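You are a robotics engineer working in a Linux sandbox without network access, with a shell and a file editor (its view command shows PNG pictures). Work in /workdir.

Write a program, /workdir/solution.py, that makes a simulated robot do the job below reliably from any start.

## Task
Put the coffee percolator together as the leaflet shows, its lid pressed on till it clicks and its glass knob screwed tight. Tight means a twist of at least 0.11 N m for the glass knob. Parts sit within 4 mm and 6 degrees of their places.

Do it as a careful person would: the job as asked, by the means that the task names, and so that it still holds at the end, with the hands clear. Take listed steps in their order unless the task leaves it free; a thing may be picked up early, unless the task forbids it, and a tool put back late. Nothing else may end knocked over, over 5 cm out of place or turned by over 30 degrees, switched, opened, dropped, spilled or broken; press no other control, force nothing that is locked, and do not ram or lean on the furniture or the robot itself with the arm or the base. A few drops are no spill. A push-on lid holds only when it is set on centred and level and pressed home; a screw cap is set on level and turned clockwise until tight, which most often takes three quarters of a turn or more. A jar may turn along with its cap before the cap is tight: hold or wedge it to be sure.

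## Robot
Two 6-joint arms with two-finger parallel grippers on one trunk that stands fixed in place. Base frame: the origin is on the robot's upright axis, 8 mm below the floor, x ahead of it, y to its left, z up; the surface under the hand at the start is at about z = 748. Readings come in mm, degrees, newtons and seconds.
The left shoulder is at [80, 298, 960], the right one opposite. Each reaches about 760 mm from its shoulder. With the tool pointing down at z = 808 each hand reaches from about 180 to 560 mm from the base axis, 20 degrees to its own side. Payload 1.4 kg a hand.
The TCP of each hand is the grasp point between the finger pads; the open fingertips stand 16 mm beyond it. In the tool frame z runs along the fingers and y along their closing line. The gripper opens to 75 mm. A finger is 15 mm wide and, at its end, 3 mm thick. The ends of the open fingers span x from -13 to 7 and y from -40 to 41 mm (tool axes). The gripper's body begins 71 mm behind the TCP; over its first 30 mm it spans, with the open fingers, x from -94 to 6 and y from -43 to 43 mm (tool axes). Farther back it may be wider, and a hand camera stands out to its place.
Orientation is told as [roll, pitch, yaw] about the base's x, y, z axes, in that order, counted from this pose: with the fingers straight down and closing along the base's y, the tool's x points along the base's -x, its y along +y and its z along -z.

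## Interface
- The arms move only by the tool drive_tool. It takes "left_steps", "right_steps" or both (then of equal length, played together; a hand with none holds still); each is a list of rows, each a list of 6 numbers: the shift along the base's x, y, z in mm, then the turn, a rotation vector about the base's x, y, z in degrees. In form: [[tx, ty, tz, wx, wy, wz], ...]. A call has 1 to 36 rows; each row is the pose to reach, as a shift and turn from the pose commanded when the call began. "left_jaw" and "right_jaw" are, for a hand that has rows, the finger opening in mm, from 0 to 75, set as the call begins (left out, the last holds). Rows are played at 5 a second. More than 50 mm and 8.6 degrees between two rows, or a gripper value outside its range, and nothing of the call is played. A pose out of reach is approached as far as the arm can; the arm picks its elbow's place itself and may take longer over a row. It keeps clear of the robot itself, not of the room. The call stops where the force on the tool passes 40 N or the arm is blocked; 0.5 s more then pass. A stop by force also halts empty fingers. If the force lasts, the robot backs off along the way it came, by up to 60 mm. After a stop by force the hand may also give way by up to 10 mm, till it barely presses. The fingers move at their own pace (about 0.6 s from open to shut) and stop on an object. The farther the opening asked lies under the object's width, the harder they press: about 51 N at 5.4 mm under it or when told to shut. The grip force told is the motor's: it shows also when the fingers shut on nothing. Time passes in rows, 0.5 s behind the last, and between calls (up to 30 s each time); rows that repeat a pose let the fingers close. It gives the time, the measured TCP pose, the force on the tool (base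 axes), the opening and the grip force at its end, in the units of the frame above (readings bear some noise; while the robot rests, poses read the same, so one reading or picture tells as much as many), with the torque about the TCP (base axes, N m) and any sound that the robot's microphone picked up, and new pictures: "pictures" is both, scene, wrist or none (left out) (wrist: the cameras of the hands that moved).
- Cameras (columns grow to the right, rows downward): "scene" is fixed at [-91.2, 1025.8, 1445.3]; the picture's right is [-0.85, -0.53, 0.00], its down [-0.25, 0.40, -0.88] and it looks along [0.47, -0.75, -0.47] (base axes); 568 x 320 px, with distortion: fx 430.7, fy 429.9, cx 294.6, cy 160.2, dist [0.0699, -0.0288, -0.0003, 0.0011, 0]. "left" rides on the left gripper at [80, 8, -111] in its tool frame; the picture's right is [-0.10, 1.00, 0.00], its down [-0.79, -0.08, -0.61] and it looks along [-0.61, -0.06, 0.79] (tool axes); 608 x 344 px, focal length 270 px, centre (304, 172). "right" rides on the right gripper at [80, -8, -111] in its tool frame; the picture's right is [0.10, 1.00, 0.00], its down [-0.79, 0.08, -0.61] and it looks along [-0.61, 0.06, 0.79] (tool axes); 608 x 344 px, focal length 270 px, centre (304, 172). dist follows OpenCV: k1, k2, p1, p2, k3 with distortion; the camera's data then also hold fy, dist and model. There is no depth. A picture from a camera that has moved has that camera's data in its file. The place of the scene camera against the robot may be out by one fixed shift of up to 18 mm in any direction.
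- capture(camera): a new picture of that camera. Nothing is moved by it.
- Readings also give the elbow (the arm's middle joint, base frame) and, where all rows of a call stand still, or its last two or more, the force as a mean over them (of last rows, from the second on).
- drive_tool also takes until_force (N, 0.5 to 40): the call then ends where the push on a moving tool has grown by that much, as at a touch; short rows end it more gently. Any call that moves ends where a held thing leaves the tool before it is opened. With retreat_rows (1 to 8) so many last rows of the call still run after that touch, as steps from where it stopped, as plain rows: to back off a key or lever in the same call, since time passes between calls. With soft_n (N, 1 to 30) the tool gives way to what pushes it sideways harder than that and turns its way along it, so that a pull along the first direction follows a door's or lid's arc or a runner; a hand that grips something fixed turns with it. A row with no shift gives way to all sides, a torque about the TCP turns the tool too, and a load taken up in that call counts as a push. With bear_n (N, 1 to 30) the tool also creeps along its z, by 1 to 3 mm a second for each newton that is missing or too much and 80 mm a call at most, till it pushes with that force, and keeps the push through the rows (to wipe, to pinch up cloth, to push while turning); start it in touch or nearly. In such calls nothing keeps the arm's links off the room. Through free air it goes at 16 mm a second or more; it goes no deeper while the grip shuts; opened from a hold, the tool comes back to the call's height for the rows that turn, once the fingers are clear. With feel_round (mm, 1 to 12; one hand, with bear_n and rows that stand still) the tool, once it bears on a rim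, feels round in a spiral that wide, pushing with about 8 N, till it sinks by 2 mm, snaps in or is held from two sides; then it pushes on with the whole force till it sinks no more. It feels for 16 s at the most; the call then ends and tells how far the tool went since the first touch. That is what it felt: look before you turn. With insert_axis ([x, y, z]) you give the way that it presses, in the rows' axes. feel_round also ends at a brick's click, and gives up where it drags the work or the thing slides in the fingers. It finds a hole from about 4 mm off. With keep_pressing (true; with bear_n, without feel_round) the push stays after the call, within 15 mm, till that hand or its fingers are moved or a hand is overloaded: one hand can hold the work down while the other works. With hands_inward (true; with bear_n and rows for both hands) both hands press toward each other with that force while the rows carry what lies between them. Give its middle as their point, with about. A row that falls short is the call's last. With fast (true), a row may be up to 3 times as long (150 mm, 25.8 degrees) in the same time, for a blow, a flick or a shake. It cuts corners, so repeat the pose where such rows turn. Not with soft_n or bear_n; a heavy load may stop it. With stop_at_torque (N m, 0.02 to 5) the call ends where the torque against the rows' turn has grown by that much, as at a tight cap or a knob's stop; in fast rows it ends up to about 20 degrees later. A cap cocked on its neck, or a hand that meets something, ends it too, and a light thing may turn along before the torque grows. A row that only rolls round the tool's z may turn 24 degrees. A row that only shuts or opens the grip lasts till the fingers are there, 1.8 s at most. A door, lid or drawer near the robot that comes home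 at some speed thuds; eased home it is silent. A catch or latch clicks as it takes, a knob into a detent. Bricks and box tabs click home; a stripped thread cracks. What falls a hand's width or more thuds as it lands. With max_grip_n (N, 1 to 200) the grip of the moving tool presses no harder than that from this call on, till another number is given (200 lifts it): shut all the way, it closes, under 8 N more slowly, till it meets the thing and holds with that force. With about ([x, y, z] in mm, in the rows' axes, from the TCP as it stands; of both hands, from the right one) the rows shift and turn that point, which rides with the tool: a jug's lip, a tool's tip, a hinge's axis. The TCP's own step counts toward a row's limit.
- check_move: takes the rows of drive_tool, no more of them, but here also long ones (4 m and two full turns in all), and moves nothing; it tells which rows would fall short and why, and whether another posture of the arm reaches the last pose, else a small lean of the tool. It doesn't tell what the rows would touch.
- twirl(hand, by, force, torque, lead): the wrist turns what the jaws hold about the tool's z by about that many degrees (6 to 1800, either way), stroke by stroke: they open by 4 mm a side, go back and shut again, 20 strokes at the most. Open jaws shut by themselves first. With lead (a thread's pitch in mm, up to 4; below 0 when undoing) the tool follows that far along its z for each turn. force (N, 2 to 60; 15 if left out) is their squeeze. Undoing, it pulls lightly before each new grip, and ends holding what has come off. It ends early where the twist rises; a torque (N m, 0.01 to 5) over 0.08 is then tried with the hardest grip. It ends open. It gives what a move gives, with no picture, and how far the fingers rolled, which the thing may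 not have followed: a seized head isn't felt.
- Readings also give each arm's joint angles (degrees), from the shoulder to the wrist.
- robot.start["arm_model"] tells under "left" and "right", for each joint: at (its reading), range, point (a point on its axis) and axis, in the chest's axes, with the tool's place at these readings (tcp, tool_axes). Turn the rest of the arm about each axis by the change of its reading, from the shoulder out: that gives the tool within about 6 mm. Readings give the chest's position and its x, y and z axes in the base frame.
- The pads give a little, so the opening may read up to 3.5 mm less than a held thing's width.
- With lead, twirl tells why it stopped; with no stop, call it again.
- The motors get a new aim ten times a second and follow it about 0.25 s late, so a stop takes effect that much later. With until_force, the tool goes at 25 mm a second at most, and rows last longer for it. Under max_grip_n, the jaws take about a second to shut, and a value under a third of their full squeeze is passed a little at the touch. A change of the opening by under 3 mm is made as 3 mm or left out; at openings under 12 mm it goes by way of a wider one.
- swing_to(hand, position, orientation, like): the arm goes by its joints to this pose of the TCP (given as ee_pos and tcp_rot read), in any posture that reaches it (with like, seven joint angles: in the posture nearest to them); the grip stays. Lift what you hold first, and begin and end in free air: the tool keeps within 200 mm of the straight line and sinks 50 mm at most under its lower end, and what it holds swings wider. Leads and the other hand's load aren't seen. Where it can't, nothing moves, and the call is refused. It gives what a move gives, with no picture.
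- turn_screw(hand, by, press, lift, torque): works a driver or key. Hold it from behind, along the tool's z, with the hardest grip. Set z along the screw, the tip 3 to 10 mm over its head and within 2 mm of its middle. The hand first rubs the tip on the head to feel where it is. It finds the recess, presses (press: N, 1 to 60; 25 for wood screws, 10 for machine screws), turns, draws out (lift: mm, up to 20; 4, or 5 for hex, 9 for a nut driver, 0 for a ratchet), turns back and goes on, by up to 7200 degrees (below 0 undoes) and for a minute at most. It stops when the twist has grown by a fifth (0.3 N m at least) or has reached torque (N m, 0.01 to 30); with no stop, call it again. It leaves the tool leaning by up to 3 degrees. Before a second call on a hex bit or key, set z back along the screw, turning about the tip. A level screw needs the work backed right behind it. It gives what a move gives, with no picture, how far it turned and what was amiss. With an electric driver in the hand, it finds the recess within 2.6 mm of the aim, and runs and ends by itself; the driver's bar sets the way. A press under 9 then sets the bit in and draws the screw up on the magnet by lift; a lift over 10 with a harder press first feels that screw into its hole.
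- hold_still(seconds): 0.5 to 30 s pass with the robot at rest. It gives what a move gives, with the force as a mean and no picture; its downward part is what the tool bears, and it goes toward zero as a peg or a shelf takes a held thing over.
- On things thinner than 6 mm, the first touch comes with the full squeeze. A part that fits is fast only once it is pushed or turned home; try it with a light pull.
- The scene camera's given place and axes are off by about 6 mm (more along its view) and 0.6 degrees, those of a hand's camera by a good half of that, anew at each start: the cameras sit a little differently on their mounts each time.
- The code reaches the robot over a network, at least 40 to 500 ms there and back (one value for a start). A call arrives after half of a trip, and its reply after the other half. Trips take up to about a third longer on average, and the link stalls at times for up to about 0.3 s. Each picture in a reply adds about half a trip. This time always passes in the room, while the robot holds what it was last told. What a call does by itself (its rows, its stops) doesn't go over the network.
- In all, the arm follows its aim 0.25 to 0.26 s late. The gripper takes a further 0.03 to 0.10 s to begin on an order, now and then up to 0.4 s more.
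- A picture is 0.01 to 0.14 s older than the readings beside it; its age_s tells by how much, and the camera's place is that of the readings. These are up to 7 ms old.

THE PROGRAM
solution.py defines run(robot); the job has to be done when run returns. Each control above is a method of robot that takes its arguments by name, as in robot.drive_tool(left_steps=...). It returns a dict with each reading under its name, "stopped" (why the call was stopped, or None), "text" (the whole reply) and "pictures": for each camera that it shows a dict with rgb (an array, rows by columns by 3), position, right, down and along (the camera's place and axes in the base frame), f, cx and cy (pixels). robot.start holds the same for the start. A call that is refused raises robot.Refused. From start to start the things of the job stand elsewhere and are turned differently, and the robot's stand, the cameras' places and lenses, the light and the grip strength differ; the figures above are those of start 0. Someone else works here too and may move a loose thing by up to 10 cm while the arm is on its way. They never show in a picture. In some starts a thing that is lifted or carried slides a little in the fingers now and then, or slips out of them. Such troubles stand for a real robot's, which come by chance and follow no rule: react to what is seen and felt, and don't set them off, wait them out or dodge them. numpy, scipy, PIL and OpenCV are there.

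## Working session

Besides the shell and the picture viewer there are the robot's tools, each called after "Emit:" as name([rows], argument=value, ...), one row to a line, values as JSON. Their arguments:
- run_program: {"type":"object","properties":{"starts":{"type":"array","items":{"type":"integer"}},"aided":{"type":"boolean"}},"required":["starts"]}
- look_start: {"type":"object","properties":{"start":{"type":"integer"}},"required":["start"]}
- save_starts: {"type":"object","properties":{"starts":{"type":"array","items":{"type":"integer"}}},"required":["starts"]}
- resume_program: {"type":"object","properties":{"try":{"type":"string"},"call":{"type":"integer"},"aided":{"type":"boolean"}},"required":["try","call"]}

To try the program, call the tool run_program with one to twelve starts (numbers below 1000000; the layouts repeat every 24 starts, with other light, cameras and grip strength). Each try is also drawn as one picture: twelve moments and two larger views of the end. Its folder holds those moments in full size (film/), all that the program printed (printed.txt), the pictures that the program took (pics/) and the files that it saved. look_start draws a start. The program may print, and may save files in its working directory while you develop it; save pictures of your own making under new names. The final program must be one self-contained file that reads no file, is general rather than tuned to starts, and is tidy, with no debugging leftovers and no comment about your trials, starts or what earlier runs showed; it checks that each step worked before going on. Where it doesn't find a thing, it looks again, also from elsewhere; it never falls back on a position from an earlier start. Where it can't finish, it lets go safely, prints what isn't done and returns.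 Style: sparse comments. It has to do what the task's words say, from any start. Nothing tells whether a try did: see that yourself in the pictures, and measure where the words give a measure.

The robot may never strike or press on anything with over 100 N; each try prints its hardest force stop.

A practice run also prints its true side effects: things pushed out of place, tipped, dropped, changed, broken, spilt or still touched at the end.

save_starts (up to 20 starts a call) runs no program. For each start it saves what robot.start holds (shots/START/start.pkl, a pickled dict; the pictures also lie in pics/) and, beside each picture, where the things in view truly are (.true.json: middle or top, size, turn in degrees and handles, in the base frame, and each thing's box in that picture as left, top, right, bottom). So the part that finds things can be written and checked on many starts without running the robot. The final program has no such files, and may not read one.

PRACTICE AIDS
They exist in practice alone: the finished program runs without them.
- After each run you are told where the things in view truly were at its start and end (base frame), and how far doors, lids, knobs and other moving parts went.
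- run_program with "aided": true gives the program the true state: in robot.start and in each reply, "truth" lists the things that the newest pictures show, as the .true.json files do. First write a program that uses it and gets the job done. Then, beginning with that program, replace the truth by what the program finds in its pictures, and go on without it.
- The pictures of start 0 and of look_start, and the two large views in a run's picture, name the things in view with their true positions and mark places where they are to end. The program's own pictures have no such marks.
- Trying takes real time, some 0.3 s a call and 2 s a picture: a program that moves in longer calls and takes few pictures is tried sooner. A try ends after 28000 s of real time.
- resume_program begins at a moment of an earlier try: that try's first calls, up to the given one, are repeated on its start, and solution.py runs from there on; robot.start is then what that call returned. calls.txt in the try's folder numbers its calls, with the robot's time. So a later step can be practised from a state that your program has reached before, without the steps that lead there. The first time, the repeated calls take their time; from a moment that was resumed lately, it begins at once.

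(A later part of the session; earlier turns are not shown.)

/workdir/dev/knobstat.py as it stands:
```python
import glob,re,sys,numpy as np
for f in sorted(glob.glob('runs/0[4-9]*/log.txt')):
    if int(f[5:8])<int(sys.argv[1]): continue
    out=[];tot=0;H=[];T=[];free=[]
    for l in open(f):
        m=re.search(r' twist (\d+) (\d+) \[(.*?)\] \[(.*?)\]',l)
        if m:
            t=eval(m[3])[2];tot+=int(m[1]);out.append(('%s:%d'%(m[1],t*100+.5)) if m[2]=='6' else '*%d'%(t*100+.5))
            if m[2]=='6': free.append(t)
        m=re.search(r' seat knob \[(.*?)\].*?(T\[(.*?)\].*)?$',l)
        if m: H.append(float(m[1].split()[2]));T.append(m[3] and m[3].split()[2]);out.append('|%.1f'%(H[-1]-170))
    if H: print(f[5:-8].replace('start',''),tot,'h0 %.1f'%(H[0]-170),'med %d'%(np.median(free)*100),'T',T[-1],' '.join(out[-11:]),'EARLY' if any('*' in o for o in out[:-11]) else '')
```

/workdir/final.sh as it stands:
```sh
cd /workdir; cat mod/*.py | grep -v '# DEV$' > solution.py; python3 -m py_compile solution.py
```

Emit:
run_program(starts=[1102,1125,1059,1010], aided=true)

```text
start 1102: the program ran to its end; ended at 844 s after 527 calls; force stops 0; side effects: none; picture: runs/064_start1102/film.png
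truly, at the start (base frame, mm): percolator pot middle [651.0, -118.0, 825.0], turned -99.0 degrees; pump stem middle [738.0, 193.0, 828.0], turned -96.0 degrees; stem spring middle [563.0, 51.0, 760.0], turned -17.0 degrees; coffee basket middle [602.0, 150.0, 770.0], turned -120.0 degrees; mesh filter middle [464.0, 181.0, 766.0], turned -152.0 degrees; spreader plate middle [655.0, -289.0, 757.0], turned 87.0 degrees; seal ring middle [649.0, 44.0, 754.0], turned 177.0 degrees; percolator lid middle [475.0, -236.0, 769.0], turned 9.0 degrees; glass knob middle [501.0, -73.0, 765.0], turned 27.0 degrees; cover thumb nut middle [467.0, 425.0, 756.0], turned -86.0 degrees; cover thumb nut middle [473.0, 350.0, 756.0], turned -86.0 degrees; spares holder middle [457.0, 625.0, 759.0], turned -86.0 degrees; rubber grommet middle [568.0, -564.0, 756.0], turned -86.0 degrees; fuse panel middle [630.0, 528.0, 800.0], turned -86.0 degrees
truly, at the end (base frame, mm): percolator pot middle [573.0, -161.0, 825.0], turned -131.0 degrees; seal ring middle [580.0, -151.0, 916.0], turned 81.0 degrees; percolator lid middle [581.0, -151.0, 911.0], turned 10.0 degrees; glass knob middle [581.0, -151.0, 935.0], turned -20.0 degrees; cover thumb nut middle [473.0, 350.0, 756.0], turned -86.0 degrees; panel cover middle [652.0, 309.0, 781.0], turned 4.0 degrees; rubber grommet middle [568.0, -564.0, 756.0], turned -86.0 degrees
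The percolator is assembled.

start 1125: the program ran to its end; ended at 446 s after 205 calls; force stops 0; side effects: none; picture: runs/064_start1125/film.png
truly, at the start (base frame, mm): percolator pot middle [587.0, 7.0, 825.0], turned -89.0 degrees; pump stem middle [708.0, 199.0, 828.0], turned -46.0 degrees; stem spring middle [745.0, 57.0, 760.0], turned 110.0 degrees; coffee basket middle [590.0, 236.0, 770.0], turned 77.0 degrees; mesh filter middle [432.0, 228.0, 766.0], turned 164.0 degrees; spreader plate middle [634.0, -183.0, 757.0], turned 2.0 degrees; seal ring middle [750.0, -72.0, 754.0], turned -27.0 degrees; percolator lid middle [472.0, -206.0, 769.0], turned 165.0 degrees; glass knob middle [444.0, -54.0, 765.0], turned -79.0 degrees; rubber grommet middle [468.0, -489.0, 756.0], turned -93.0 degrees; rubber grommet middle [466.0, -541.0, 756.0], turned -93.0 degrees; burner thumb nut middle [463.0, -598.0, 756.0], turned -93.0 degrees; large burner cap middle [554.0, -482.0, 754.0], turned -93.0 degrees; large flame ring middle [544.0, -571.0, 754.0], turned -93.0 degrees; cover thumb nut middle [485.0, 429.0, 756.0], turned -93.0 degrees; large burner head middle [540.0, -659.0, 761.0], turned -93.0 degrees
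truly, at the end (base frame, mm): percolator pot middle [444.0, 79.0, 825.0], turned -37.0 degrees; pump stem middle [433.0, 88.0, 832.0], turned -70.0 degrees; stem spring middle [745.0, 57.0, 760.0], turned 110.0 degrees; coffee basket middle [590.0, 236.0, 770.0], turned 77.0 degrees; mesh filter middle [432.0, 228.0, 766.0], turned 164.0 degrees; spreader plate middle [634.0, -183.0, 757.0], turned 2.0 degrees; seal ring middle [750.0, -72.0, 754.0], turned -27.0 degrees; percolator lid middle [472.0, -206.0, 769.0], turned 165.0 degrees; glass knob middle [444.0, -54.0, 765.0], turned -79.0 degrees; rubber grommet middle [468.0, -489.0, 756.0], turned -93.0 degrees; rubber grommet middle [466.0, -541.0, 756.0], turned -93.0 degrees; large burner cap middle [554.0, -482.0, 754.0], turned -93.0 degrees; burner thumb nut middle [463.0, -598.0, 756.0], turned -93.0 degrees; large flame ring middle [544.0, -571.0, 754.0], turned -93.0 degrees; panel cover middle [657.0, 366.0, 781.0], turned -3.0 degrees
Setback: the spring is out of reach
Setback: the spring is out of reach
Setback: the spring is out of reach
Setback: the spring is out of reach
Setback: the spring is out of reach
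Not fitted: spring, basket, filter, plate, lid, seal ring, knob

start 1059: the program ran to its end; ended at 1080 s after 686 calls; force stops 0; side effects: none; picture: runs/064_start1059/film.png
truly, at the start (base frame, mm): percolator pot middle [675.0, -44.0, 824.0], turned 28.0 degrees; pump stem middle [794.0, 122.0, 827.0], turned -103.0 degrees; stem spring middle [531.0, -92.0, 759.0], turned -141.0 degrees; coffee basket middle [543.0, 248.0, 769.0], turned -12.0 degrees; mesh filter middle [513.0, 85.0, 765.0], turned -174.0 degrees; spreader plate middle [793.0, -233.0, 756.0], turned 55.0 degrees; seal ring middle [499.0, -145.0, 753.0], turned -6.0 degrees; percolator lid middle [606.0, -242.0, 768.0], turned 112.0 degrees; glass knob middle [610.0, 140.0, 764.0], turned -95.0 degrees; cover thumb nut middle [570.0, 396.0, 755.0], turned -94.0 degrees; cover thumb nut middle [576.0, 471.0, 755.0], turned -94.0 degrees
truly, at the end (base frame, mm): percolator pot middle [562.0, -11.0, 824.0], turned 18.0 degrees; seal ring middle [549.0, -15.0, 915.0], turned -65.0 degrees; percolator lid middle [550.0, -16.0, 910.0], turned 117.0 degrees; glass knob middle [550.0, -16.0, 934.0], turned -127.0 degrees; rubber grommet middle [524.0, -521.0, 755.0], turned -94.0 degrees; cover thumb nut middle [576.0, 471.0, 755.0], turned -94.0 degrees; rubber grommet middle [520.0, -573.0, 755.0], turned -94.0 degrees; burner thumb nut middle [515.0, -630.0, 755.0], turned -94.0 degrees; large burner cap middle [609.0, -517.0, 753.0], turned -94.0 degrees
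The percolator is assembled.

start 1010: the program ran to its end; ended at 734 s after 485 calls; force stops 0; side effects: none; picture: runs/064_start1010/film.png
truly, at the start (base frame, mm): percolator pot middle [490.0, -73.0, 815.0], turned 9.0 degrees; pump stem middle [556.0, 93.0, 818.0], turned -23.0 degrees; stem spring middle [288.0, -274.0, 750.0], turned -76.0 degrees; coffee basket middle [357.0, 196.0, 760.0], turned -12.0 degrees; mesh filter middle [329.0, 7.0, 756.0], turned -176.0 degrees; spreader plate middle [541.0, -206.0, 747.0], turned -85.0 degrees; seal ring middle [379.0, 96.0, 744.0], turned -93.0 degrees; percolator lid middle [396.0, -226.0, 759.0], turned -83.0 degrees; glass knob middle [351.0, -99.0, 755.0], turned 10.0 degrees; cover thumb nut middle [311.0, 384.0, 746.0], turned -87.0 degrees; rubber grommet middle [378.0, -533.0, 746.0], turned -87.0 degrees; panel cover middle [489.0, 337.0, 771.0], turned 3.0 degrees; large burner cap middle [462.0, -518.0, 744.0], turned -87.0 degrees
truly, at the end (base frame, mm): percolator pot middle [474.0, -20.0, 815.0], turned 12.0 degrees; seal ring middle [461.0, -23.0, 906.0], turned -101.0 degrees; percolator lid middle [461.0, -23.0, 901.0], turned -77.0 degrees; glass knob middle [461.0, -23.0, 925.0], turned -21.0 degrees; cover thumb nut middle [311.0, 384.0, 746.0], turned -87.0 degrees; cover thumb nut middle [308.0, 459.0, 746.0], turned -87.0 degrees; panel cover middle [489.0, 337.0, 771.0], turned 3.0 degrees; rubber grommet middle [378.0, -533.0, 746.0], turned -87.0 degrees; large burner cap middle [462.0, -518.0, 744.0], turned -87.0 degrees; rubber grommet middle [380.0, -585.0, 746.0], turned -87.0 degrees; fuse panel middle [474.0, 556.0, 790.0], turned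 -87.0 degrees; spares holder middle [304.0, 659.0, 749.0], turned -87.0 degrees; burner thumb nut middle [383.0, -641.0, 746.0], turned -87.0 degrees; large flame ring middle [462.0, -607.0, 744.0], turned -87.0 degrees; drip bowl middle [587.0, -507.0, 746.0], turned -87.0 degrees
The percolator is assembled.
```

```bash
cd /workdir && python3 dev/knobstat.py 64; for s in 1102 1059 1010; do grep -c SETBACK runs/064_start$s/log.txt; tail -9 runs/064_start$s/log.txt | cut -c1-150; done; sh final.sh; python3 dev/unused.py; rm -rf mod_064; cp -r mod mod_064; cp solution.py final_064.py; cat dev/reach.py; cat dev/variants.py | head -40
```

```text
064_1010 759 h0 7.2 med 8 T 170. |0.4 15:6 15:10 15:8 15:28 *26 *20 *33 |-0.3 *31 |0.9 
064_1059 747 h0 7.3 med 9 T 170. 15:9 15:9 15:29 *31 |-0.5 *31 |1.4 |1.7 |2.0 |16.3 |38.6 
064_1102 753 h0 7.4 med 9 T 170. 15:11 15:10 |0.4 15:12 15:7 15:28 *33 |0.1 *27 *33 |0.6 
0
 twist 15 6 [0.04, -0.01, 0.07] [3.1, -0.9, 6.6]
 twist 15 6 [0.09, 0.06, 0.28] [-4.5, -3.0, 5.2]
 twist 6 16 [0.14, 0.04, 0.33] [-4.0, -2.4, 15.7]
#132#133 seat knob [  0.1  -0.1 170.1] t0.1 [(0.65, 182), (0.73, 34)] T[ -0.2  -0.5 170. ] t0 
 twist 6 16 [0.08, -0.03, 0.27] [5.1, -0.1, 14.4]
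 twist 6 22 [-0.16, -0.04, 0.33] [4.9, 0.4, 18.7]
== ck 519 settle 825.6
#134#135 seat knob [ -0.4   1.9 170.6] t0.5 [(0.76, 123), (0.73, 82)] T[ -0.7  -0.  170. ] t0 
END ['stem', 'spring', 'basket', 'filter', 'plate', 'lid', 'seal ring', 'knob'] 843.8 527
0
#151#152 seat knob [ -0.    0.2 169.5] t0.7 [(0.66, 182), (0.74, 37)] T[  0.3  -0.  170. ] t0 
 twist 6 16 [0.12, 0.1, 0.31] [4.4, 1.0, 13.7]
== ck 679 settle 1064.2
#153#154 seat knob [  2.    0.1 171.4] t0.4 [(0.62, 120), (0.51, 75)] T[  0.6  -0.9 170. ] t0 
#155#156 seat knob [  2.4   0.5 171.7] t1.0 [(0.7, 118), (0.45, 78)] T[  0.6  -0.9 170. ] t0 
#157#158 seat knob [  2.1  -0.2 172. ] t1.3 [(0.68, 119), (0.44, 75)] T[  0.6  -0.9 170. ] t0 
#159#160 seat knob [  2.6   0.5 186.3] t8.9 [(0.29, 152), (0.34, 78)] T[  0.6  -0.9 170. ] t0 
#161#162 seat knob [ -0.8  -1.3 208.6] t2.1 [(0.24, 173), (0.36, 69)] T[  0.6  -0.9 170. ] t0 
END ['stem', 'spring', 'basket', 'filter', 'plate', 'lid', 'seal ring', 'knob'] 1080.3 686
0
 twist 15 6 [0.06, 0.04, 0.28] [-4.1, -3.7, 5.0]
 twist 6 16 [0.02, -0.02, 0.26] [-2.4, -1.9, 15.8]
 twist 6 22 [0.4, 0.01, 0.2] [-1.5, -3.9, 18.4]
 twist 6 28 [0.41, 0.02, 0.33] [-3.3, -4.1, 26.8]
#133#134 seat knob [  0.1   0.3 169.7] t0.7 [(0.54, 193), (0.85, 59)] T[  0.   -0.2 170. ] t0 
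 twist 6 16 [0.02, -0.05, 0.31] [4.1, 1.1, 14.4]
== ck 477 settle 716.9
#135#136 seat knob [  1.1   1.5 170.9] t1.2 [(0.64, 136), (0.75, 74)] T[  0.   -0.2 170. ] t0 
END ['stem', 'spring', 'basket', 'filter', 'plate', 'lid', 'seal ring', 'knob'] 733.5 485
def run
local map_table bare 1067
local map_table bare 1071
local map_table bare 1073
130 0
from dev.lib import *
st=pickle.load(open('/workdir/shots/0/start.pkl','rb'))
sc=Scene([Limb(h,st) for h in('left','right')]);sc.room+=100
for table in(730,750):
  sc.table=table;out=[]
  for shape in (POT,*PARTS):
    last=None
    for d in range(690,800,3):
        G=grasps(sc,shape,np.array([60+d,300,table]))
        if G: last=(d,round(G[0].cost),PITCHES[G[0].pitch],G[0].height)
    out.append((shape.name,last))
  print(table,out)
arm=sc.arms[0];sc.table=740
for h in(4,10,16,26,40,128,150):
  row=[]
  for roll in(0,30,45,60,75,90,110):
    best=(0,)
    for pitch in range(40,100,2):
      for aside in span(40,10):
        X=tool_pose((0,0,0),aside,pitch)@pose(turn=roll*UP)
        X=shifted(X,np.array([60,300,740+h])-apply(X,FINGERTIP))
        if grounding(sc,X)>=1000: continue
        ds=np.arange(680,800);ok=strain(arm,np.array([shifted(X,(d,0,0)) for d in ds]))<1000
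        if ok.any(): best=max(best,(int(ds[ok].max()),pitch,int(aside)))
    row.append(best)
  print(h,row)
from dev.layouts import *
def xform(A,B):
    n=[k for k in names if k in A and k in B]
    a=np.array([complex(*A[k]['centre'][:2]) for k in n]);b=np.array([complex(*B[k]['centre'][:2]) for k in n])
    r=((b-b.mean())*np.conj(a-a.mean())).sum();r/=abs(r)
    return r,b.mean()-r*a.mean()
V={}
for s in S:
    r,t=xform(lay(s%24),lay(s))
    for k in V.setdefault(s%24,[]):
        if abs(k[0]-r)<.02 and abs(k[1]-t)<8: k[2].append(s);break
    else: V[s%24].append((r,t,[s]))
if __name__=='__main__':
  for l in range(24):
    for r,t,ss in V[l]:
        T=lay(ss[0]);d={k.split()[-1]:min(abs(complex(*T[k]['centre'][:2])-complex(60,y)) for y in(300,-300)) for k in names if k in T}
        print(l,'r%.0f t(%.0f,%.0f)'%(np.angle(r,1),t.real,t.imag),ss[0],'n%d'%len(ss),'pot',round(d['pot']),{k:round(v) for k,v in d.items() if v>690 and k!='pot'} or '')
```

```bash
cd /workdir && python3 -m dev.variants; timeout 500 python3 -m dev.reach
```

```text
0 r-0 t(0,0) 0 n7 pot 467 
1 r-0 t(0,0) 1 n6 pot 594 
1 r-0 t(-2,50) 1009 n1 pot 576 
2 r-0 t(0,0) 2 n1 pot 590 
2 r-0 t(-95,-104) 50 n4 pot 486 
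2 r-0 t(100,5) 506 n2 pot 678 {'stem': 699, 'plate': 706}
2 r-0 t(52,-47) 1034 n1 pot 643 
3 r-0 t(0,0) 3 n3 pot 599 {'stem': 717}
3 r-0 t(-50,4) 51 n5 pot 554 
3 r-0 t(53,46) 1059 n1 pot 666 {'stem': 755, 'plate': 736}
4 r-0 t(0,0) 4 n3 pot 643 {'stem': 744}
4 r0 t(-50,5) 52 n6 pot 600 {'stem': 695}
5 r0 t(0,0) 5 n6 pot 461 
5 r0 t(53,46) 1037 n1 pot 528 {'stem': 713, 'plate': 700, 'ring': 735}
5 r45 t(120,-293) 1085 n1 pot 573 {'plate': 744}
6 r0 t(0,0) 6 n7 pot 568 
7 r0 t(0,0) 7 n7 pot 559 
8 r0 t(0,0) 8 n7 pot 594 
9 r0 t(0,0) 9 n4 pot 665 {'plate': 815, 'lid': 715}
9 r-45 t(-45,151) 57 n7 pot 555 {'spring': 717}
9 r-45 t(-90,303) 81 n3 pot 558 
9 r0 t(-208,148) 129 n7 pot 453 
9 r0 t(-71,2) 417 n1 pot 594 {'plate': 746}
10 r0 t(0,0) 10 n6 pot 541 
10 r-45 t(194,165) 1042 n1 pot 553 {'basket': 707}
11 r-0 t(0,0) 11 n1 pot 568 
11 r0 t(48,52) 59 n4 pot 632 {'spring': 714}
11 r-0 t(93,203) 515 n2 pot 657 {'spring': 736, 'plate': 741}
11 r-0 t(-48,-51) 1043 n2 pot 506 
11 r-0 t(-100,-3) 1115 n1 pot 474 
12 r-0 t(0,0) 12 n7 pot 505 
13 r-0 t(0,0) 13 n3 pot 611 
13 r0 t(-50,1) 61 n4 pot 567 
14 r0 t(0,0) 14 n3 pot 689 
14 r-0 t(-148,-55) 62 n4 pot 531 
14 r0 t(-98,-54) 86 n1 pot 578 
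15 r-0 t(0,0) 15 n7 pot 570 
16 r-0 t(0,0) 16 n1 pot 660 {'plate': 739}
16 r-0 t(-50,-5) 64 n8 pot 617 
17 r-0 t(0,0) 17 n7 pot 495 
18 r0 t(0,0) 18 n8 pot 460 
18 r45 t(143,-386) 1098 n1 pot 440 
19 r-0 t(0,-0) 19 n5 pot 560 
19 r0 t(55,44) 67 n2 pot 627 
20 r0 t(0,0) 20 n8 pot 664 {'stem': 699}
21 r0 t(0,0) 21 n2 pot 405 
21 r-0 t(105,96) 69 n4 pot 542 {'spring': 696}
21 r0 t(157,143) 1125 n1 pot 603 {'spring': 727, 'ring': 727}
22 r-0 t(0,0) 22 n5 pot 553 
22 r0 t(111,-142) 1102 n1 pot 618 
23 r-0 t(0,0) 23 n4 pot 500 
23 r-45 t(325,393) 1031 n2 pot 619 {'stem': 795, 'basket': 731}
730 [('pot', (756, 68, np.float64(69.0), 138)), ('stem', (780, 45, np.float64(87.0), 128)), ('spring', (717, 61, np.float64(57.75), 12)), ('basket', (765, 177, np.float64(87.0), np.float64(42.0))), ('filter', (765, 185, np.float64(87.0), np.float64(35.0))), ('plate', (759, 195, np.float64(87.0), np.float64(16.0))), ('lid', (765, 179, np.float64(87.0), np.float64(40.2))), ('seal ring', (753, 170, np.float64(87.0), np.float64(10.0))), ('knob', (714, 67, np.float64(56.25), 8))]
750 [('pot', (753, 66, np.float64(69.0), 138)), ('stem', (783, 50, np.float64(87.0), 128)), ('spring', (717, 56, np.float64(57.0), 12)), ('basket', (771, 185, np.float64(87.0), np.float64(42.0))), ('filter', (768, 179, np.float64(87.0), np.float64(35.0))), ('plate', (762, 179, np.float64(87.0), np.float64(16.0))), ('lid', (768, 176, np.float64(87.0), np.float64(40.2))), ('seal ring', (759, 184, np.float64(87.0), np.float64(10.0))), ('knob', (714, 64, np.float64(56.25), 8))]
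4 [(707, 54, 0), (719, 56, -10), (730, 58, -10), (748, 64, -10), (753, 64, -20), (757, 64, -20), (727, 48, 0)]
10 [(714, 56, 0), (725, 58, -10), (735, 60, -10), (752, 66, -10), (759, 68, -20), (762, 68, -20), (736, 52, 0)]
16 [(720, 58, 0), (731, 60, -10), (741, 62, -10), (756, 68, -10), (764, 72, -20), (764, 70, -20), (741, 54, 0)]
26 [(732, 62, 0), (737, 62, -10), (750, 66, -10), (763, 72, -10), (768, 78, -20), (768, 76, -20), (752, 60, 0)]
40 [(747, 68, 0), (751, 68, -10), (762, 72, -10), (770, 78, -10), (771, 82, -20), (771, 80, -20), (762, 68, 0)]
128 [(786, 96, 0), (786, 94, -10), (787, 92, -10), (787, 90, -10), (787, 88, -20), (787, 86, -20), (787, 80, -10)]
150 [(788, 98, 0), (788, 98, -10), (789, 94, -10), (789, 92, -10), (789, 90, -10), (789, 88, -20), (789, 82, -10)]
```

Emit:
run_program(starts=[516,517,518,519,520,521,522,523,524,525,526,527])

```text
start 516: the program ran to its end; ended at 712 s after 445 calls; force stops 0; side effects: none; picture: runs/065_start516/film.png
truly, at the start (base frame, mm): percolator pot middle [521.0, -94.0, 815.0], turned -94.0 degrees; pump stem middle [650.0, -156.0, 819.0], turned -143.0 degrees; stem spring middle [382.0, -129.0, 750.0], turned 154.0 degrees; coffee basket middle [570.0, 77.0, 760.0], turned 173.0 degrees; mesh filter middle [392.0, 159.0, 757.0], turned -141.0 degrees; spreader plate middle [574.0, -345.0, 747.0], turned 140.0 degrees; seal ring middle [384.0, -10.0, 744.0], turned 90.0 degrees; percolator lid middle [406.0, -370.0, 759.0], turned -99.0 degrees; glass knob middle [374.0, -194.0, 756.0], turned -71.0 degrees; cover thumb nut middle [449.0, 309.0, 746.0], turned -96.0 degrees
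truly, at the end (base frame, mm): percolator pot middle [515.0, -94.0, 815.0], turned -101.0 degrees; seal ring middle [517.0, -81.0, 906.0], turned 51.0 degrees; percolator lid middle [517.0, -81.0, 901.0], turned -73.0 degrees; glass knob middle [517.0, -81.0, 926.0], turned -86.0 degrees; cover thumb nut middle [449.0, 309.0, 746.0], turned -96.0 degrees; rubber grommet middle [378.0, -607.0, 747.0], turned -96.0 degrees; large burner cap middle [464.0, -605.0, 744.0], turned -96.0 degrees; rubber grommet middle [373.0, -659.0, 747.0], turned -96.0 degrees; panel cover middle [618.0, 236.0, 772.0], turned -6.0 degrees; fuse panel middle [636.0, 455.0, 791.0], turned -96.0 degrees
The percolator is assembled.

start 517: the program ran to its end; ended at 728 s after 417 calls; force stops 0; side effects: none; picture: runs/065_start517/film.png
truly, at the start (base frame, mm): percolator pot middle [648.0, 9.0, 824.0], turned -33.0 degrees; pump stem middle [680.0, 183.0, 828.0], turned 112.0 degrees; stem spring middle [381.0, 74.0, 759.0], turned 53.0 degrees; coffee basket middle [523.0, 219.0, 769.0], turned 94.0 degrees; mesh filter middle [375.0, 321.0, 766.0], turned 172.0 degrees; spreader plate middle [659.0, -163.0, 756.0], turned 15.0 degrees; seal ring middle [385.0, -38.0, 753.0], turned -144.0 degrees; percolator lid middle [485.0, -193.0, 768.0], turned -3.0 degrees; glass knob middle [490.0, 22.0, 765.0], turned -43.0 degrees; rubber grommet middle [437.0, -483.0, 756.0], turned -91.0 degrees; cover thumb nut middle [437.0, 511.0, 755.0], turned -91.0 degrees; cover thumb nut middle [435.0, 436.0, 755.0], turned -91.0 degrees; burner thumb nut middle [434.0, -592.0, 755.0], turned -91.0 degrees; large burner cap middle [522.0, -474.0, 753.0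], turned -91.0 degrees; large flame ring middle [515.0, -563.0, 754.0], turned -91.0 degrees; spares holder middle [447.0, 710.0, 759.0], turned -91.0 degrees
truly, at the end (base frame, mm): percolator pot middle [400.0, 164.0, 824.0], turned -47.0 degrees; spreader plate middle [390.0, 175.0, 886.0], turned 61.0 degrees; seal ring middle [391.0, 174.0, 915.0], turned -126.0 degrees; percolator lid middle [391.0, 173.0, 910.0], turned 17.0 degrees; glass knob middle [391.0, 173.0, 935.0], turned -77.0 degrees; rubber grommet middle [437.0, -483.0, 756.0], turned -91.0 degrees; rubber grommet middle [435.0, -535.0, 756.0], turned -91.0 degrees; large burner cap middle [522.0, -474.0, 753.0], turned -91.0 degrees; burner thumb nut middle [434.0, -592.0, 755.0], turned -91.0 degrees; panel cover middle [608.0, 376.0, 781.0], turned -1.0 degrees; large flame ring middle [515.0, -563.0, 754.0], turned -91.0 degrees
The percolator is assembled.

start 518: the program ran to its end; ended at 825 s after 490 calls; force stops 0; side effects: none; picture: runs/065_start518/film.png
truly, at the start (base frame, mm): percolator pot middle [555.0, -109.0, 815.0], turned -146.0 degrees; pump stem middle [532.0, 180.0, 818.0], turned -129.0 degrees; stem spring middle [350.0, -12.0, 750.0], turned 154.0 degrees; coffee basket middle [450.0, 51.0, 760.0], turned -86.0 degrees; mesh filter middle [331.0, 196.0, 756.0], turned -97.0 degrees; spreader plate middle [573.0, -290.0, 747.0], turned -167.0 degrees; seal ring middle [324.0, -105.0, 744.0], turned 87.0 degrees; percolator lid middle [342.0, -239.0, 759.0], turned 60.0 degrees; glass knob middle [309.0, 95.0, 755.0], turned 173.0 degrees; cover thumb nut middle [338.0, 357.0, 746.0], turned -88.0 degrees; panel cover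 middle [514.0, 309.0, 771.0], turned 2.0 degrees; cover thumb nut middle [335.0, 432.0, 746.0], turned -88.0 degrees
truly, at the end (base frame, mm): percolator pot middle [465.0, -89.0, 815.0], turned -154.0 degrees; seal ring middle [476.0, -83.0, 906.0], turned 46.0 degrees; percolator lid middle [476.0, -83.0, 901.0], turned 37.0 degrees; glass knob middle [476.0, -83.0, 925.0], turned 112.0 degrees; panel cover middle [514.0, 309.0, 771.0], turned 2.0 degrees; rubber grommet middle [396.0, -560.0, 746.0], turned -88.0 degrees; fuse panel middle [501.0, 528.0, 791.0], turned -88.0 degrees; large burner cap middle [481.0, -546.0, 744.0], turned -88.0 degrees; rubber grommet middle [398.0, -612.0, 746.0], turned -88.0 degrees; burner thumb nut middle [400.0, -669.0, 746.0], turned -88.0 degrees; large flame ring middle [479.0, -635.0, 744.0], turned -88.0 degrees
Setback: the filter is not where it was
The percolator is assembled.

start 519: the program ran to its end; ended at 784 s after 517 calls; force stops 0; side effects: none; picture: runs/065_start519/film.png
truly, at the start (base frame, mm): percolator pot middle [555.0, -18.0, 823.0], turned -138.0 degrees; pump stem middle [606.0, 227.0, 826.0], turned -50.0 degrees; stem spring middle [299.0, 60.0, 758.0], turned 116.0 degrees; coffee basket middle [489.0, 154.0, 768.0], turned 110.0 degrees; mesh filter middle [338.0, 233.0, 764.0], turned -57.0 degrees; spreader plate middle [608.0, -197.0, 755.0], turned 171.0 degrees; seal ring middle [389.0, 12.0, 752.0], turned 178.0 degrees; percolator lid middle [431.0, -219.0, 767.0], turned 80.0 degrees; glass knob middle [350.0, -111.0, 763.0], turned -86.0 degrees; cover thumb nut middle [328.0, 424.0, 754.0], turned -86.0 degrees; panel cover middle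 [506.0, 381.0, 779.0], turned 4.0 degrees; cover thumb nut middle [323.0, 499.0, 754.0], turned -86.0 degrees
truly, at the end (base frame, mm): percolator pot middle [480.0, -42.0, 823.0], turned -118.0 degrees; seal ring middle [485.0, -31.0, 914.0], turned 148.0 degrees; percolator lid middle [486.0, -31.0, 909.0], turned 95.0 degrees; glass knob middle [486.0, -31.0, 933.0], turned -101.0 degrees; cover thumb nut middle [328.0, 424.0, 754.0], turned -86.0 degrees; cover thumb nut middle [323.0, 499.0, 754.0], turned -86.0 degrees; rubber grommet middle [416.0, -491.0, 754.0], turned -86.0 degrees; panel cover middle [506.0, 381.0, 779.0], turned 4.0 degrees; rubber grommet middle [419.0, -543.0, 754.0], turned -86.0 degrees; large burner cap middle [500.0, -474.0, 752.0], turned -86.0 degrees; burner thumb nut middle [423.0, -600.0, 754.0], turned -86.0 degrees; large flame ring middle [501.0, -563.0, 752.0], turned -86.0 degrees; fuse panel middle [486.0, 600.0, 799.0], turned -86.0 degrees; spares holder middle [314.0, 698.0, 757.0], turned -86.0 degrees; drip bowl middle [624.0, -460.0, 754.0], turned -86.0 degrees; large burner head middle [507.0, -651.0, 759.0], turned -86.0 degrees
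The percolator is assembled.

start 520: the program ran to its end; ended at 904 s after 467 calls; force stops 0; side effects: none; picture: runs/065_start520/film.png
truly, at the start (base frame, mm): percolator pot middle [674.0, 56.0, 823.0], turned 176.0 degrees; pump stem middle [668.0, 280.0, 826.0], turned -109.0 degrees; stem spring middle [439.0, 131.0, 758.0], turned 143.0 degrees; coffee basket middle [552.0, 205.0, 768.0], turned -180.0 degrees; mesh filter middle [423.0, 225.0, 764.0], turned -37.0 degrees; spreader plate middle [784.0, -154.0, 755.0], turned 110.0 degrees; seal ring middle [467.0, -105.0, 752.0], turned -29.0 degrees; percolator lid middle [594.0, -112.0, 767.0], turned -84.0 degrees; glass knob middle [488.0, 71.0, 763.0], turned -18.0 degrees; rubber grommet middle [552.0, -448.0, 754.0], turned -84.0 degrees; rubber grommet middle [557.0, -500.0, 754.0], turned -84.0 degrees; burner thumb nut middle [563.0, -557.0, 754.0], turned -84.0 degrees; cover thumb nut middle [433.0, 463.0, 754.0], turned -84.0 degrees; large burner cap middle [635.0, -429.0, 752.0], turned -84.0 degrees
truly, at the end (base frame, mm): percolator pot middle [406.0, 344.0, 823.0], turned -150.0 degrees; spreader plate middle [416.0, 351.0, 885.0], turned 152.0 degrees; seal ring middle [418.0, 350.0, 914.0], turned 3.0 degrees; percolator lid middle [418.0, 350.0, 909.0], turned -47.0 degrees; glass knob middle [418.0, 350.0, 933.0], turned -11.0 degrees; cover thumb nut middle [433.0, 463.0, 754.0], turned -84.0 degrees; cover thumb nut middle [425.0, 537.0, 754.0], turned -84.0 degrees; rubber grommet middle [552.0, -448.0, 754.0], turned -84.0 degrees; rubber grommet middle [557.0, -500.0, 754.0], turned -84.0 degrees; panel cover middle [613.0, 426.0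, 779.0], turned 6.0 degrees; large burner cap middle [635.0, -429.0, 752.0], turned -84.0 degrees
The percolator is assembled.

start 521: the program ran to its end; ended at 694 s after 501 calls; force stops 0; side effects: none; picture: runs/065_start521/film.png
truly, at the start (base frame, mm): percolator pot middle [521.0, -120.0, 824.0], turned -5.0 degrees; pump stem middle [691.0, -115.0, 827.0], turned 159.0 degrees; stem spring middle [501.0, -275.0, 759.0], turned -12.0 degrees; coffee basket middle [664.0, 63.0, 769.0], turned -52.0 degrees; mesh filter middle [464.0, 145.0, 765.0], turned 157.0 degrees; spreader plate middle [680.0, -276.0, 756.0], turned 174.0 degrees; seal ring middle [364.0, -104.0, 753.0], turned 95.0 degrees; percolator lid middle [398.0, -269.0, 768.0], turned 1.0 degrees; glass knob middle [542.0, -222.0, 764.0], turned 117.0 degrees; rubber grommet middle [396.0, -559.0, 755.0], turned -95.0 degrees; cover thumb nut middle [446.0, 358.0, 755.0], turned -95.0 degrees; large burner cap middle [481.0, -555.0, 753.0], turned -95.0 degrees
truly, at the end (base frame, mm): percolator pot middle [415.0, 19.0, 824.0], turned 12.0 degrees; seal ring middle [402.0, 17.0, 915.0], turned 63.0 degrees; percolator lid middle [403.0, 17.0, 910.0], turned 25.0 degrees; glass knob middle [403.0, 17.0, 934.0], turned 131.0 degrees; cover thumb nut middle [446.0, 358.0, 755.0], turned -95.0 degrees; cover thumb nut middle [452.0, 433.0, 755.0], turned -95.0 degrees; rubber grommet middle [396.0, -559.0, 755.0], turned -95.0 degrees; rubber grommet middle [391.0, -611.0, 755.0], turned -95.0 degrees; large burner cap middle [481.0, -555.0, 753.0], turned -95.0 degrees; panel cover middle [616.0, 289.0, 780.0], turned -5.0 degrees; burner thumb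 nut middle [387.0, -668.0, 755.0], turned -95.0 degrees; spares holder middle [474.0, 632.0, 758.0], turned -95.0 degrees; large flame ring middle [469.0, -643.0, 753.0], turned -95.0 degrees
The percolator is assembled.

start 522: the program ran to its end; ended at 720 s after 427 calls; force stops 0; side effects: none; picture: runs/065_start522/film.png
truly, at the start (base frame, mm): percolator pot middle [428.0, -59.0, 818.0], turned -28.0 degrees; pump stem middle [630.0, 14.0, 822.0], turned -86.0 degrees; stem spring middle [348.0, 68.0, 753.0], turned -145.0 degrees; coffee basket middle [537.0, 176.0, 763.0], turned -89.0 degrees; mesh filter middle [407.0, 137.0, 760.0], turned -81.0 degrees; spreader plate middle [683.0, -201.0, 750.0], turned 155.0 degrees; seal ring middle [682.0, -79.0, 747.0], turned -19.0 degrees; percolator lid middle [523.0, -252.0, 762.0], turned -76.0 degrees; glass knob middle [413.0, -212.0, 759.0], turned -80.0 degrees; cover thumb nut middle [375.0, 456.0, 749.0], turned -84.0 degrees; cover thumb nut middle [384.0, 381.0, 749.0], turned -84.0 degrees; spares holder middle [358.0, 655.0, 753.0], turned -84.0 degrees; fuse panel middle [534.0, 564.0, 794.0], turned -84.0 degrees; panel cover middle [564.0, 346.0, 775.0], turned 6.0 degrees
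truly, at the end (base frame, mm): percolator pot middle [425.0, -60.0, 818.0], turned -30.0 degrees; seal ring middle [414.0, -54.0, 909.0], turned 7.0 degrees; percolator lid middle [414.0, -54.0, 904.0], turned -51.0 degrees; glass knob middle [414.0, -54.0, 929.0], turned -72.0 degrees; cover thumb nut middle [384.0, 381.0, 749.0], turned -84.0 degrees; cover thumb nut middle [375.0, 456.0, 749.0], turned -84.0 degrees; panel cover middle [564.0, 346.0, 775.0], turned 6.0 degrees; spares holder middle [358.0, 655.0, 753.0], turned -84.0 degrees; fuse panel middle [534.0, 564.0, 794.0], turned -84.0 degrees; rubber grommet middle [517.0, -581.0, 750.0], turned -84.0 degrees; large burner cap middle [594.0, -509.0, 747.0], turned -84.0 degrees
The percolator is assembled.

start 523: the program ran to its end; ended at 871 s after 569 calls; force stops 0; side effects: none; picture: runs/065_start523/film.png
truly, at the start (base frame, mm): percolator pot middle [642.0, -68.0, 824.0], turned 180.0 degrees; pump stem middle [732.0, 164.0, 827.0], turned 8.0 degrees; stem spring middle [475.0, -66.0, 759.0], turned 2.0 degrees; coffee basket middle [615.0, 68.0, 769.0], turned -91.0 degrees; mesh filter middle [473.0, 208.0, 765.0], turned -100.0 degrees; spreader plate middle [711.0, -256.0, 756.0], turned 130.0 degrees; seal ring middle [410.0, -229.0, 753.0], turned 36.0 degrees; percolator lid middle [523.0, -229.0, 768.0], turned 163.0 degrees; glass knob middle [472.0, 6.0, 764.0], turned 105.0 degrees; cover thumb nut middle [504.0, 398.0, 755.0], turned -96.0 degrees; cover thumb nut middle [512.0, 473.0, 755.0], turned -96.0 degrees; spares holder middle [538.0, 671.0, 758.0], turned -96.0 degrees
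truly, at the end (base frame, mm): percolator pot middle [424.0, 110.0, 824.0], turned 135.0 degrees; spreader plate middle [431.0, 102.0, 886.0], turned 147.0 degrees; seal ring middle [433.0, 102.0, 915.0], turned 67.0 degrees; percolator lid middle [433.0, 101.0, 910.0], turned -173.0 degrees; glass knob middle [433.0, 101.0, 934.0], turned 76.0 degrees; rubber grommet middle [430.0, -517.0, 755.0], turned -96.0 degrees; rubber grommet middle [424.0, -569.0, 755.0], turned -96.0 degrees; large burner cap middle [516.0, -516.0, 753.0], turned -96.0 degrees; burner thumb nut middle [418.0, -626.0, 755.0], turned -96.0 degrees; large flame ring middle [501.0, -604.0, 753.0], turned -96.0 degrees; panel cover middle [672.0, 325.0, 780.0], turned -6.0 degrees
Setback: stopped in row 5 (right hand): the held thing left the tool; the commanded pose is now the measured one
The percolator is assembled.

start 524: the program ran to its end; ended at 1292 s after 719 calls; force stops 0; side effects: none; picture: runs/065_start524/film.png
truly, at the start (base frame, mm): percolator pot middle [691.0, -93.0, 810.0], turned -14.0 degrees; pump stem middle [715.0, 56.0, 814.0], turned 97.0 degrees; stem spring middle [501.0, -142.0, 745.0], turned 174.0 degrees; coffee basket middle [558.0, 67.0, 755.0], turned 137.0 degrees; mesh filter middle [435.0, 67.0, 752.0], turned -2.0 degrees; spreader plate middle [694.0, -269.0, 742.0], turned 15.0 degrees; seal ring middle [402.0, -152.0, 739.0], turned -66.0 degrees; percolator lid middle [492.0, -340.0, 754.0], turned -135.0 degrees; glass knob middle [561.0, -215.0, 751.0], turned 161.0 degrees; rubber grommet middle [481.0, -580.0, 742.0], turned -91.0 degrees; rubber grommet middle [480.0, -632.0, 742.0], turned -91.0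 degrees; burner thumb nut middle [478.0, -689.0, 741.0], turned -91.0 degrees; large burner cap middle [566.0, -570.0, 739.0], turned -91.0 degrees; cover thumb nut middle [474.0, 339.0, 741.0], turned -91.0 degrees; large flame ring middle [559.0, -659.0, 740.0], turned -91.0 degrees
truly, at the end (base frame, mm): percolator pot middle [503.0, -61.0, 810.0], turned -29.0 degrees; seal ring middle [492.0, -56.0, 901.0], turned 161.0 degrees; percolator lid middle [492.0, -55.0, 896.0], turned -120.0 degrees; glass knob middle [492.0, -55.0, 921.0], turned 162.0 degrees; rubber grommet middle [481.0, -580.0, 742.0], turned -91.0 degrees; rubber grommet middle [480.0, -632.0, 742.0], turned -91.0 degrees; panel cover middle [648.0, 281.0, 767.0], turned -1.0 degrees
Setback: stopped in row 6 (left hand): the held thing left the tool; the commanded pose is now the measured one
The percolator is assembled.

start 525: the program ran to its end; ended at 737 s after 435 calls; force stops 0; side effects: none; picture: runs/065_start525/film.png
truly, at the start (base frame, mm): percolator pot middle [430.0, -136.0, 808.0], turned -89.0 degrees; pump stem middle [551.0, 56.0, 811.0], turned -46.0 degrees; stem spring middle [588.0, -86.0, 743.0], turned 110.0 degrees; coffee basket middle [434.0, 93.0, 753.0], turned 77.0 degrees; mesh filter middle [275.0, 85.0, 749.0], turned 164.0 degrees; spreader plate middle [477.0, -326.0, 740.0], turned 2.0 degrees; seal ring middle [593.0, -215.0, 737.0], turned -27.0 degrees; percolator lid middle [315.0, -349.0, 752.0], turned 165.0 degrees; glass knob middle [287.0, -197.0, 748.0], turned -79.0 degrees; cover thumb nut middle [328.0, 286.0, 739.0], turned -93.0 degrees; panel cover middle [500.0, 223.0, 764.0], turned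 -3.0 degrees; cover thumb nut middle [332.0, 361.0, 739.0], turned -93.0 degrees
truly, at the end (base frame, mm): percolator pot middle [427.0, -134.0, 808.0], turned -96.0 degrees; seal ring middle [429.0, -121.0, 899.0], turned 55.0 degrees; percolator lid middle [428.0, -121.0, 894.0], turned -137.0 degrees; glass knob middle [428.0, -121.0, 918.0], turned -131.0 degrees; panel cover middle [500.0, 223.0, 764.0], turned -3.0 degrees; fuse panel middle [505.0, 443.0, 783.0], turned -93.0 degrees; rubber grommet middle [311.0, -632.0, 739.0], turned -93.0 degrees; large burner cap middle [397.0, -625.0, 737.0], turned -93.0 degrees; rubber grommet middle [309.0, -684.0, 739.0], turned -93.0 degrees
Setback: stopped in row 6 (right hand): the held thing left the tool; the commanded pose is now the measured one
The percolator is assembled.

start 526: the program ran to its end; ended at 745 s after 479 calls; force stops 0; side effects: none; picture: runs/065_start526/film.png
truly, at the start (base frame, mm): percolator pot middle [539.0, 24.0, 821.0], turned -99.0 degrees; pump stem middle [627.0, 335.0, 824.0], turned -96.0 degrees; stem spring middle [452.0, 193.0, 756.0], turned -17.0 degrees; coffee basket middle [491.0, 292.0, 766.0], turned -120.0 degrees; mesh filter middle [353.0, 323.0, 762.0], turned -152.0 degrees; spreader plate middle [544.0, -148.0, 753.0], turned 87.0 degrees; seal ring middle [538.0, 186.0, 750.0], turned 177.0 degrees; percolator lid middle [364.0, -94.0, 765.0], turned 9.0 degrees; glass knob middle [390.0, 68.0, 761.0], turned 27.0 degrees; cover thumb nut middle [362.0, 492.0, 752.0], turned -86.0 degrees; panel cover middle [541.0, 451.0, 777.0], turned 4.0 degrees; cover thumb nut middle [356.0, 567.0, 752.0], turned -86.0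 degrees
truly, at the end (base frame, mm): percolator pot middle [509.0, 50.0, 821.0], turned -83.0 degrees; seal ring middle [507.0, 63.0, 912.0], turned 153.0 degrees; percolator lid middle [507.0, 63.0, 907.0], turned 19.0 degrees; glass knob middle [507.0, 63.0, 931.0], turned -1.0 degrees; cover thumb nut middle [362.0, 492.0, 752.0], turned -86.0 degrees; rubber grommet middle [457.0, -422.0, 752.0], turned -86.0 degrees; rubber grommet middle [461.0, -474.0, 752.0], turned -86.0 degrees; cover thumb nut middle [356.0, 567.0, 752.0], turned -86.0 degrees; panel cover middle [541.0, 451.0, 777.0], turned 4.0 degrees; burner thumb nut middle [465.0, -530.0, 752.0], turned -86.0 degrees; large burner cap middle [541.0, -404.0, 750.0], turned -86.0 degrees; large flame ring middle [543.0, -493.0, 750.0], turned -86.0 degrees; large burner head middle [550.0, -581.0, 757.0], turned -86.0 degrees
The percolator is assembled.

start 527: the program ran to its end; ended at 743 s after 444 calls; force stops 0; side effects: none; picture: runs/065_start527/film.png
truly, at the start (base frame, mm): percolator pot middle [517.0, -96.0, 815.0], turned 170.0 degrees; pump stem middle [649.0, 38.0, 819.0], turned 11.0 degrees; stem spring middle [672.0, -246.0, 750.0], turned -12.0 degrees; coffee basket middle [529.0, 78.0, 760.0], turned 67.0 degrees; mesh filter middle [386.0, 163.0, 757.0], turned 26.0 degrees; spreader plate middle [554.0, -238.0, 747.0], turned 14.0 degrees; seal ring middle [379.0, 7.0, 744.0], turned 45.0 degrees; percolator lid middle [377.0, -277.0, 759.0], turned 67.0 degrees; glass knob middle [369.0, -121.0, 756.0], turned -32.0 degrees; cover thumb nut middle [463.0, 411.0, 746.0], turned -96.0 degrees; cover thumb nut middle [456.0, 337.0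, 746.0], turned -96.0 degrees; spares holder middle [489.0, 610.0, 749.0], turned -96.0 degrees; fuse panel middle [642.0, 483.0, 791.0], turned -96.0 degrees; panel cover middle [624.0, 264.0, 772.0], turned -6.0 degrees
truly, at the end (base frame, mm): percolator pot middle [473.0, -67.0, 815.0], turned 167.0 degrees; seal ring middle [486.0, -69.0, 906.0], turned 22.0 degrees; percolator lid middle [485.0, -70.0, 901.0], turned 79.0 degrees; glass knob middle [485.0, -70.0, 926.0], turned -97.0 degrees; cover thumb nut middle [456.0, 337.0, 746.0], turned -96.0 degrees; cover thumb nut middle [463.0, 411.0, 746.0], turned -96.0 degrees; rubber grommet middle [387.0, -580.0, 747.0], turned -96.0 degrees; rubber grommet middle [381.0, -631.0, 747.0], turned -96.0 degrees; large burner cap middle [472.0, -577.0, 744.0], turned -96.0 degrees; panel cover middle [624.0, 264.0, 772.0], turned -6.0 degrees; spares holder middle [489.0, 610.0, 749.0], turned -96.0 degrees; burner thumb nut middle [376.0, -688.0, 746.0], turned -96.0 degrees; large flame ring middle [458.0, -665.0, 745.0], turned -96.0 degrees
The percolator is assembled.
```

View /workdir/runs/065_start524/film.png

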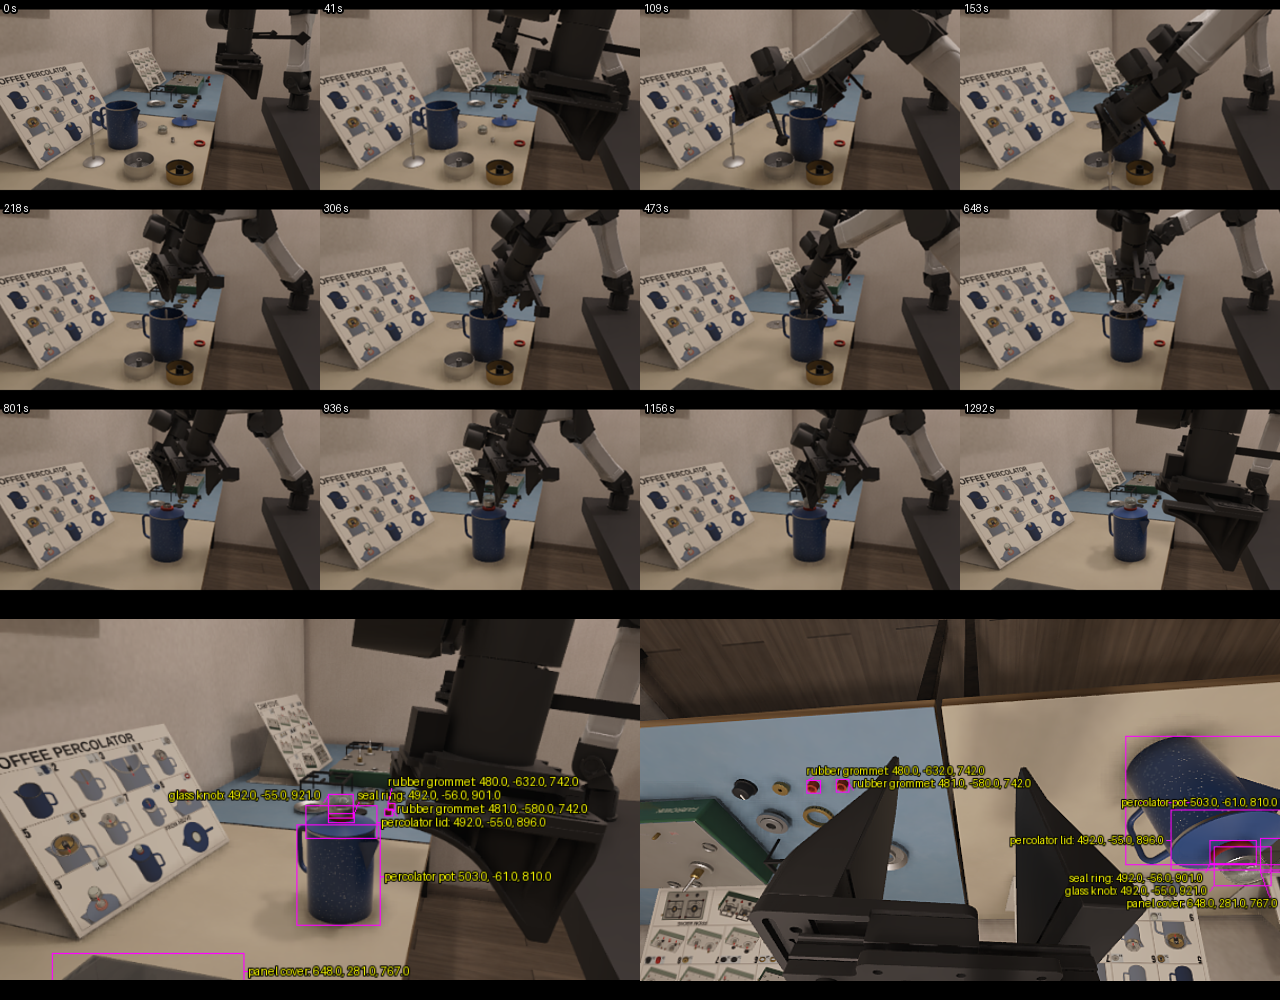

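```bash
cd /workdir; cmp solution.py final_064.py && echo same; grep -n "#" solution.py | grep -v '^\S*# ----' | head -40; grep -nE "open\(|pickle|truth|DEV|say\(|show\(" solution.py; wc -l solution.py; for s in 523 524 525; do grep -n -i "left the tool" runs/065_start$s/calls.txt | cut -c1-200; done; head -5 runs/065_start524/calls.txt
```

```text
same
270:# A finger in the tool frame, y counted from its pad.
393:# How far an aim must lead each joint to overcome its friction, turning backward and forward.
1691:        if shape is SPRING or hold.fallen:  # One picture can't tell where these are.
1989:        if shape is SPRING:  # It lies too deep to be seen, but the basket's height tells that it is there.
2112 solution.py
1 1.0 s swing_to
2 3.5 s drive_tool
3 4.6 s swing_to
4 7.9 s drive_tool
5 10.0 s drive_tool
```

```bash
cd /workdir && ls runs/065_start516/pics | head -8 && cat > dev/inner.py <<'E'
import glob,os,re,json,sys,cv2,numpy as np
tiles=[]
for d in sorted(glob.glob('runs/%s_start*'%sys.argv[1])):
    F=sorted(f for f in glob.glob(d+'/pics/*.png') if 'scene' not in f)
    caps=[int(l.split()[0]) for l in open(d+'/calls.txt') if 'capture' in l]
    F=F[-len(caps):]
    groups=[];i=0;last=False
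    while i<len(caps):
        if i+1<len(caps) and caps[i+1]==caps[i]+1:
            if not last: groups.append([])
            groups[-1].append((F[i],F[i+1]));i+=2;last=True
        else: i+=1;last=False
    a,b=groups[-4][-1]
    im=cv2.imread(b)[::-1,::-1];h,w=im.shape[:2]
    im=cv2.resize(im[h//2-50:h//2+110,w//2-100:w//2+100],None,fx=1.6,fy=1.6,interpolation=cv2.INTER_CUBIC).copy()
    cv2.putText(im,d[-3:]+' g%d'%len(groups),(4,16),0,.6,(0,255,255),1);tiles.append(im)
cv2.imwrite('pics/inner.png',np.vstack([np.hstack(tiles[k:k+4]) for k in range(0,len(tiles),4)]))
E
python3 dev/inner.py 065
```

```text
000_left.json
000_left.png
000_right.json
000_right.png
000_scene.json
000_scene.png
007_left.json
007_left.png
```

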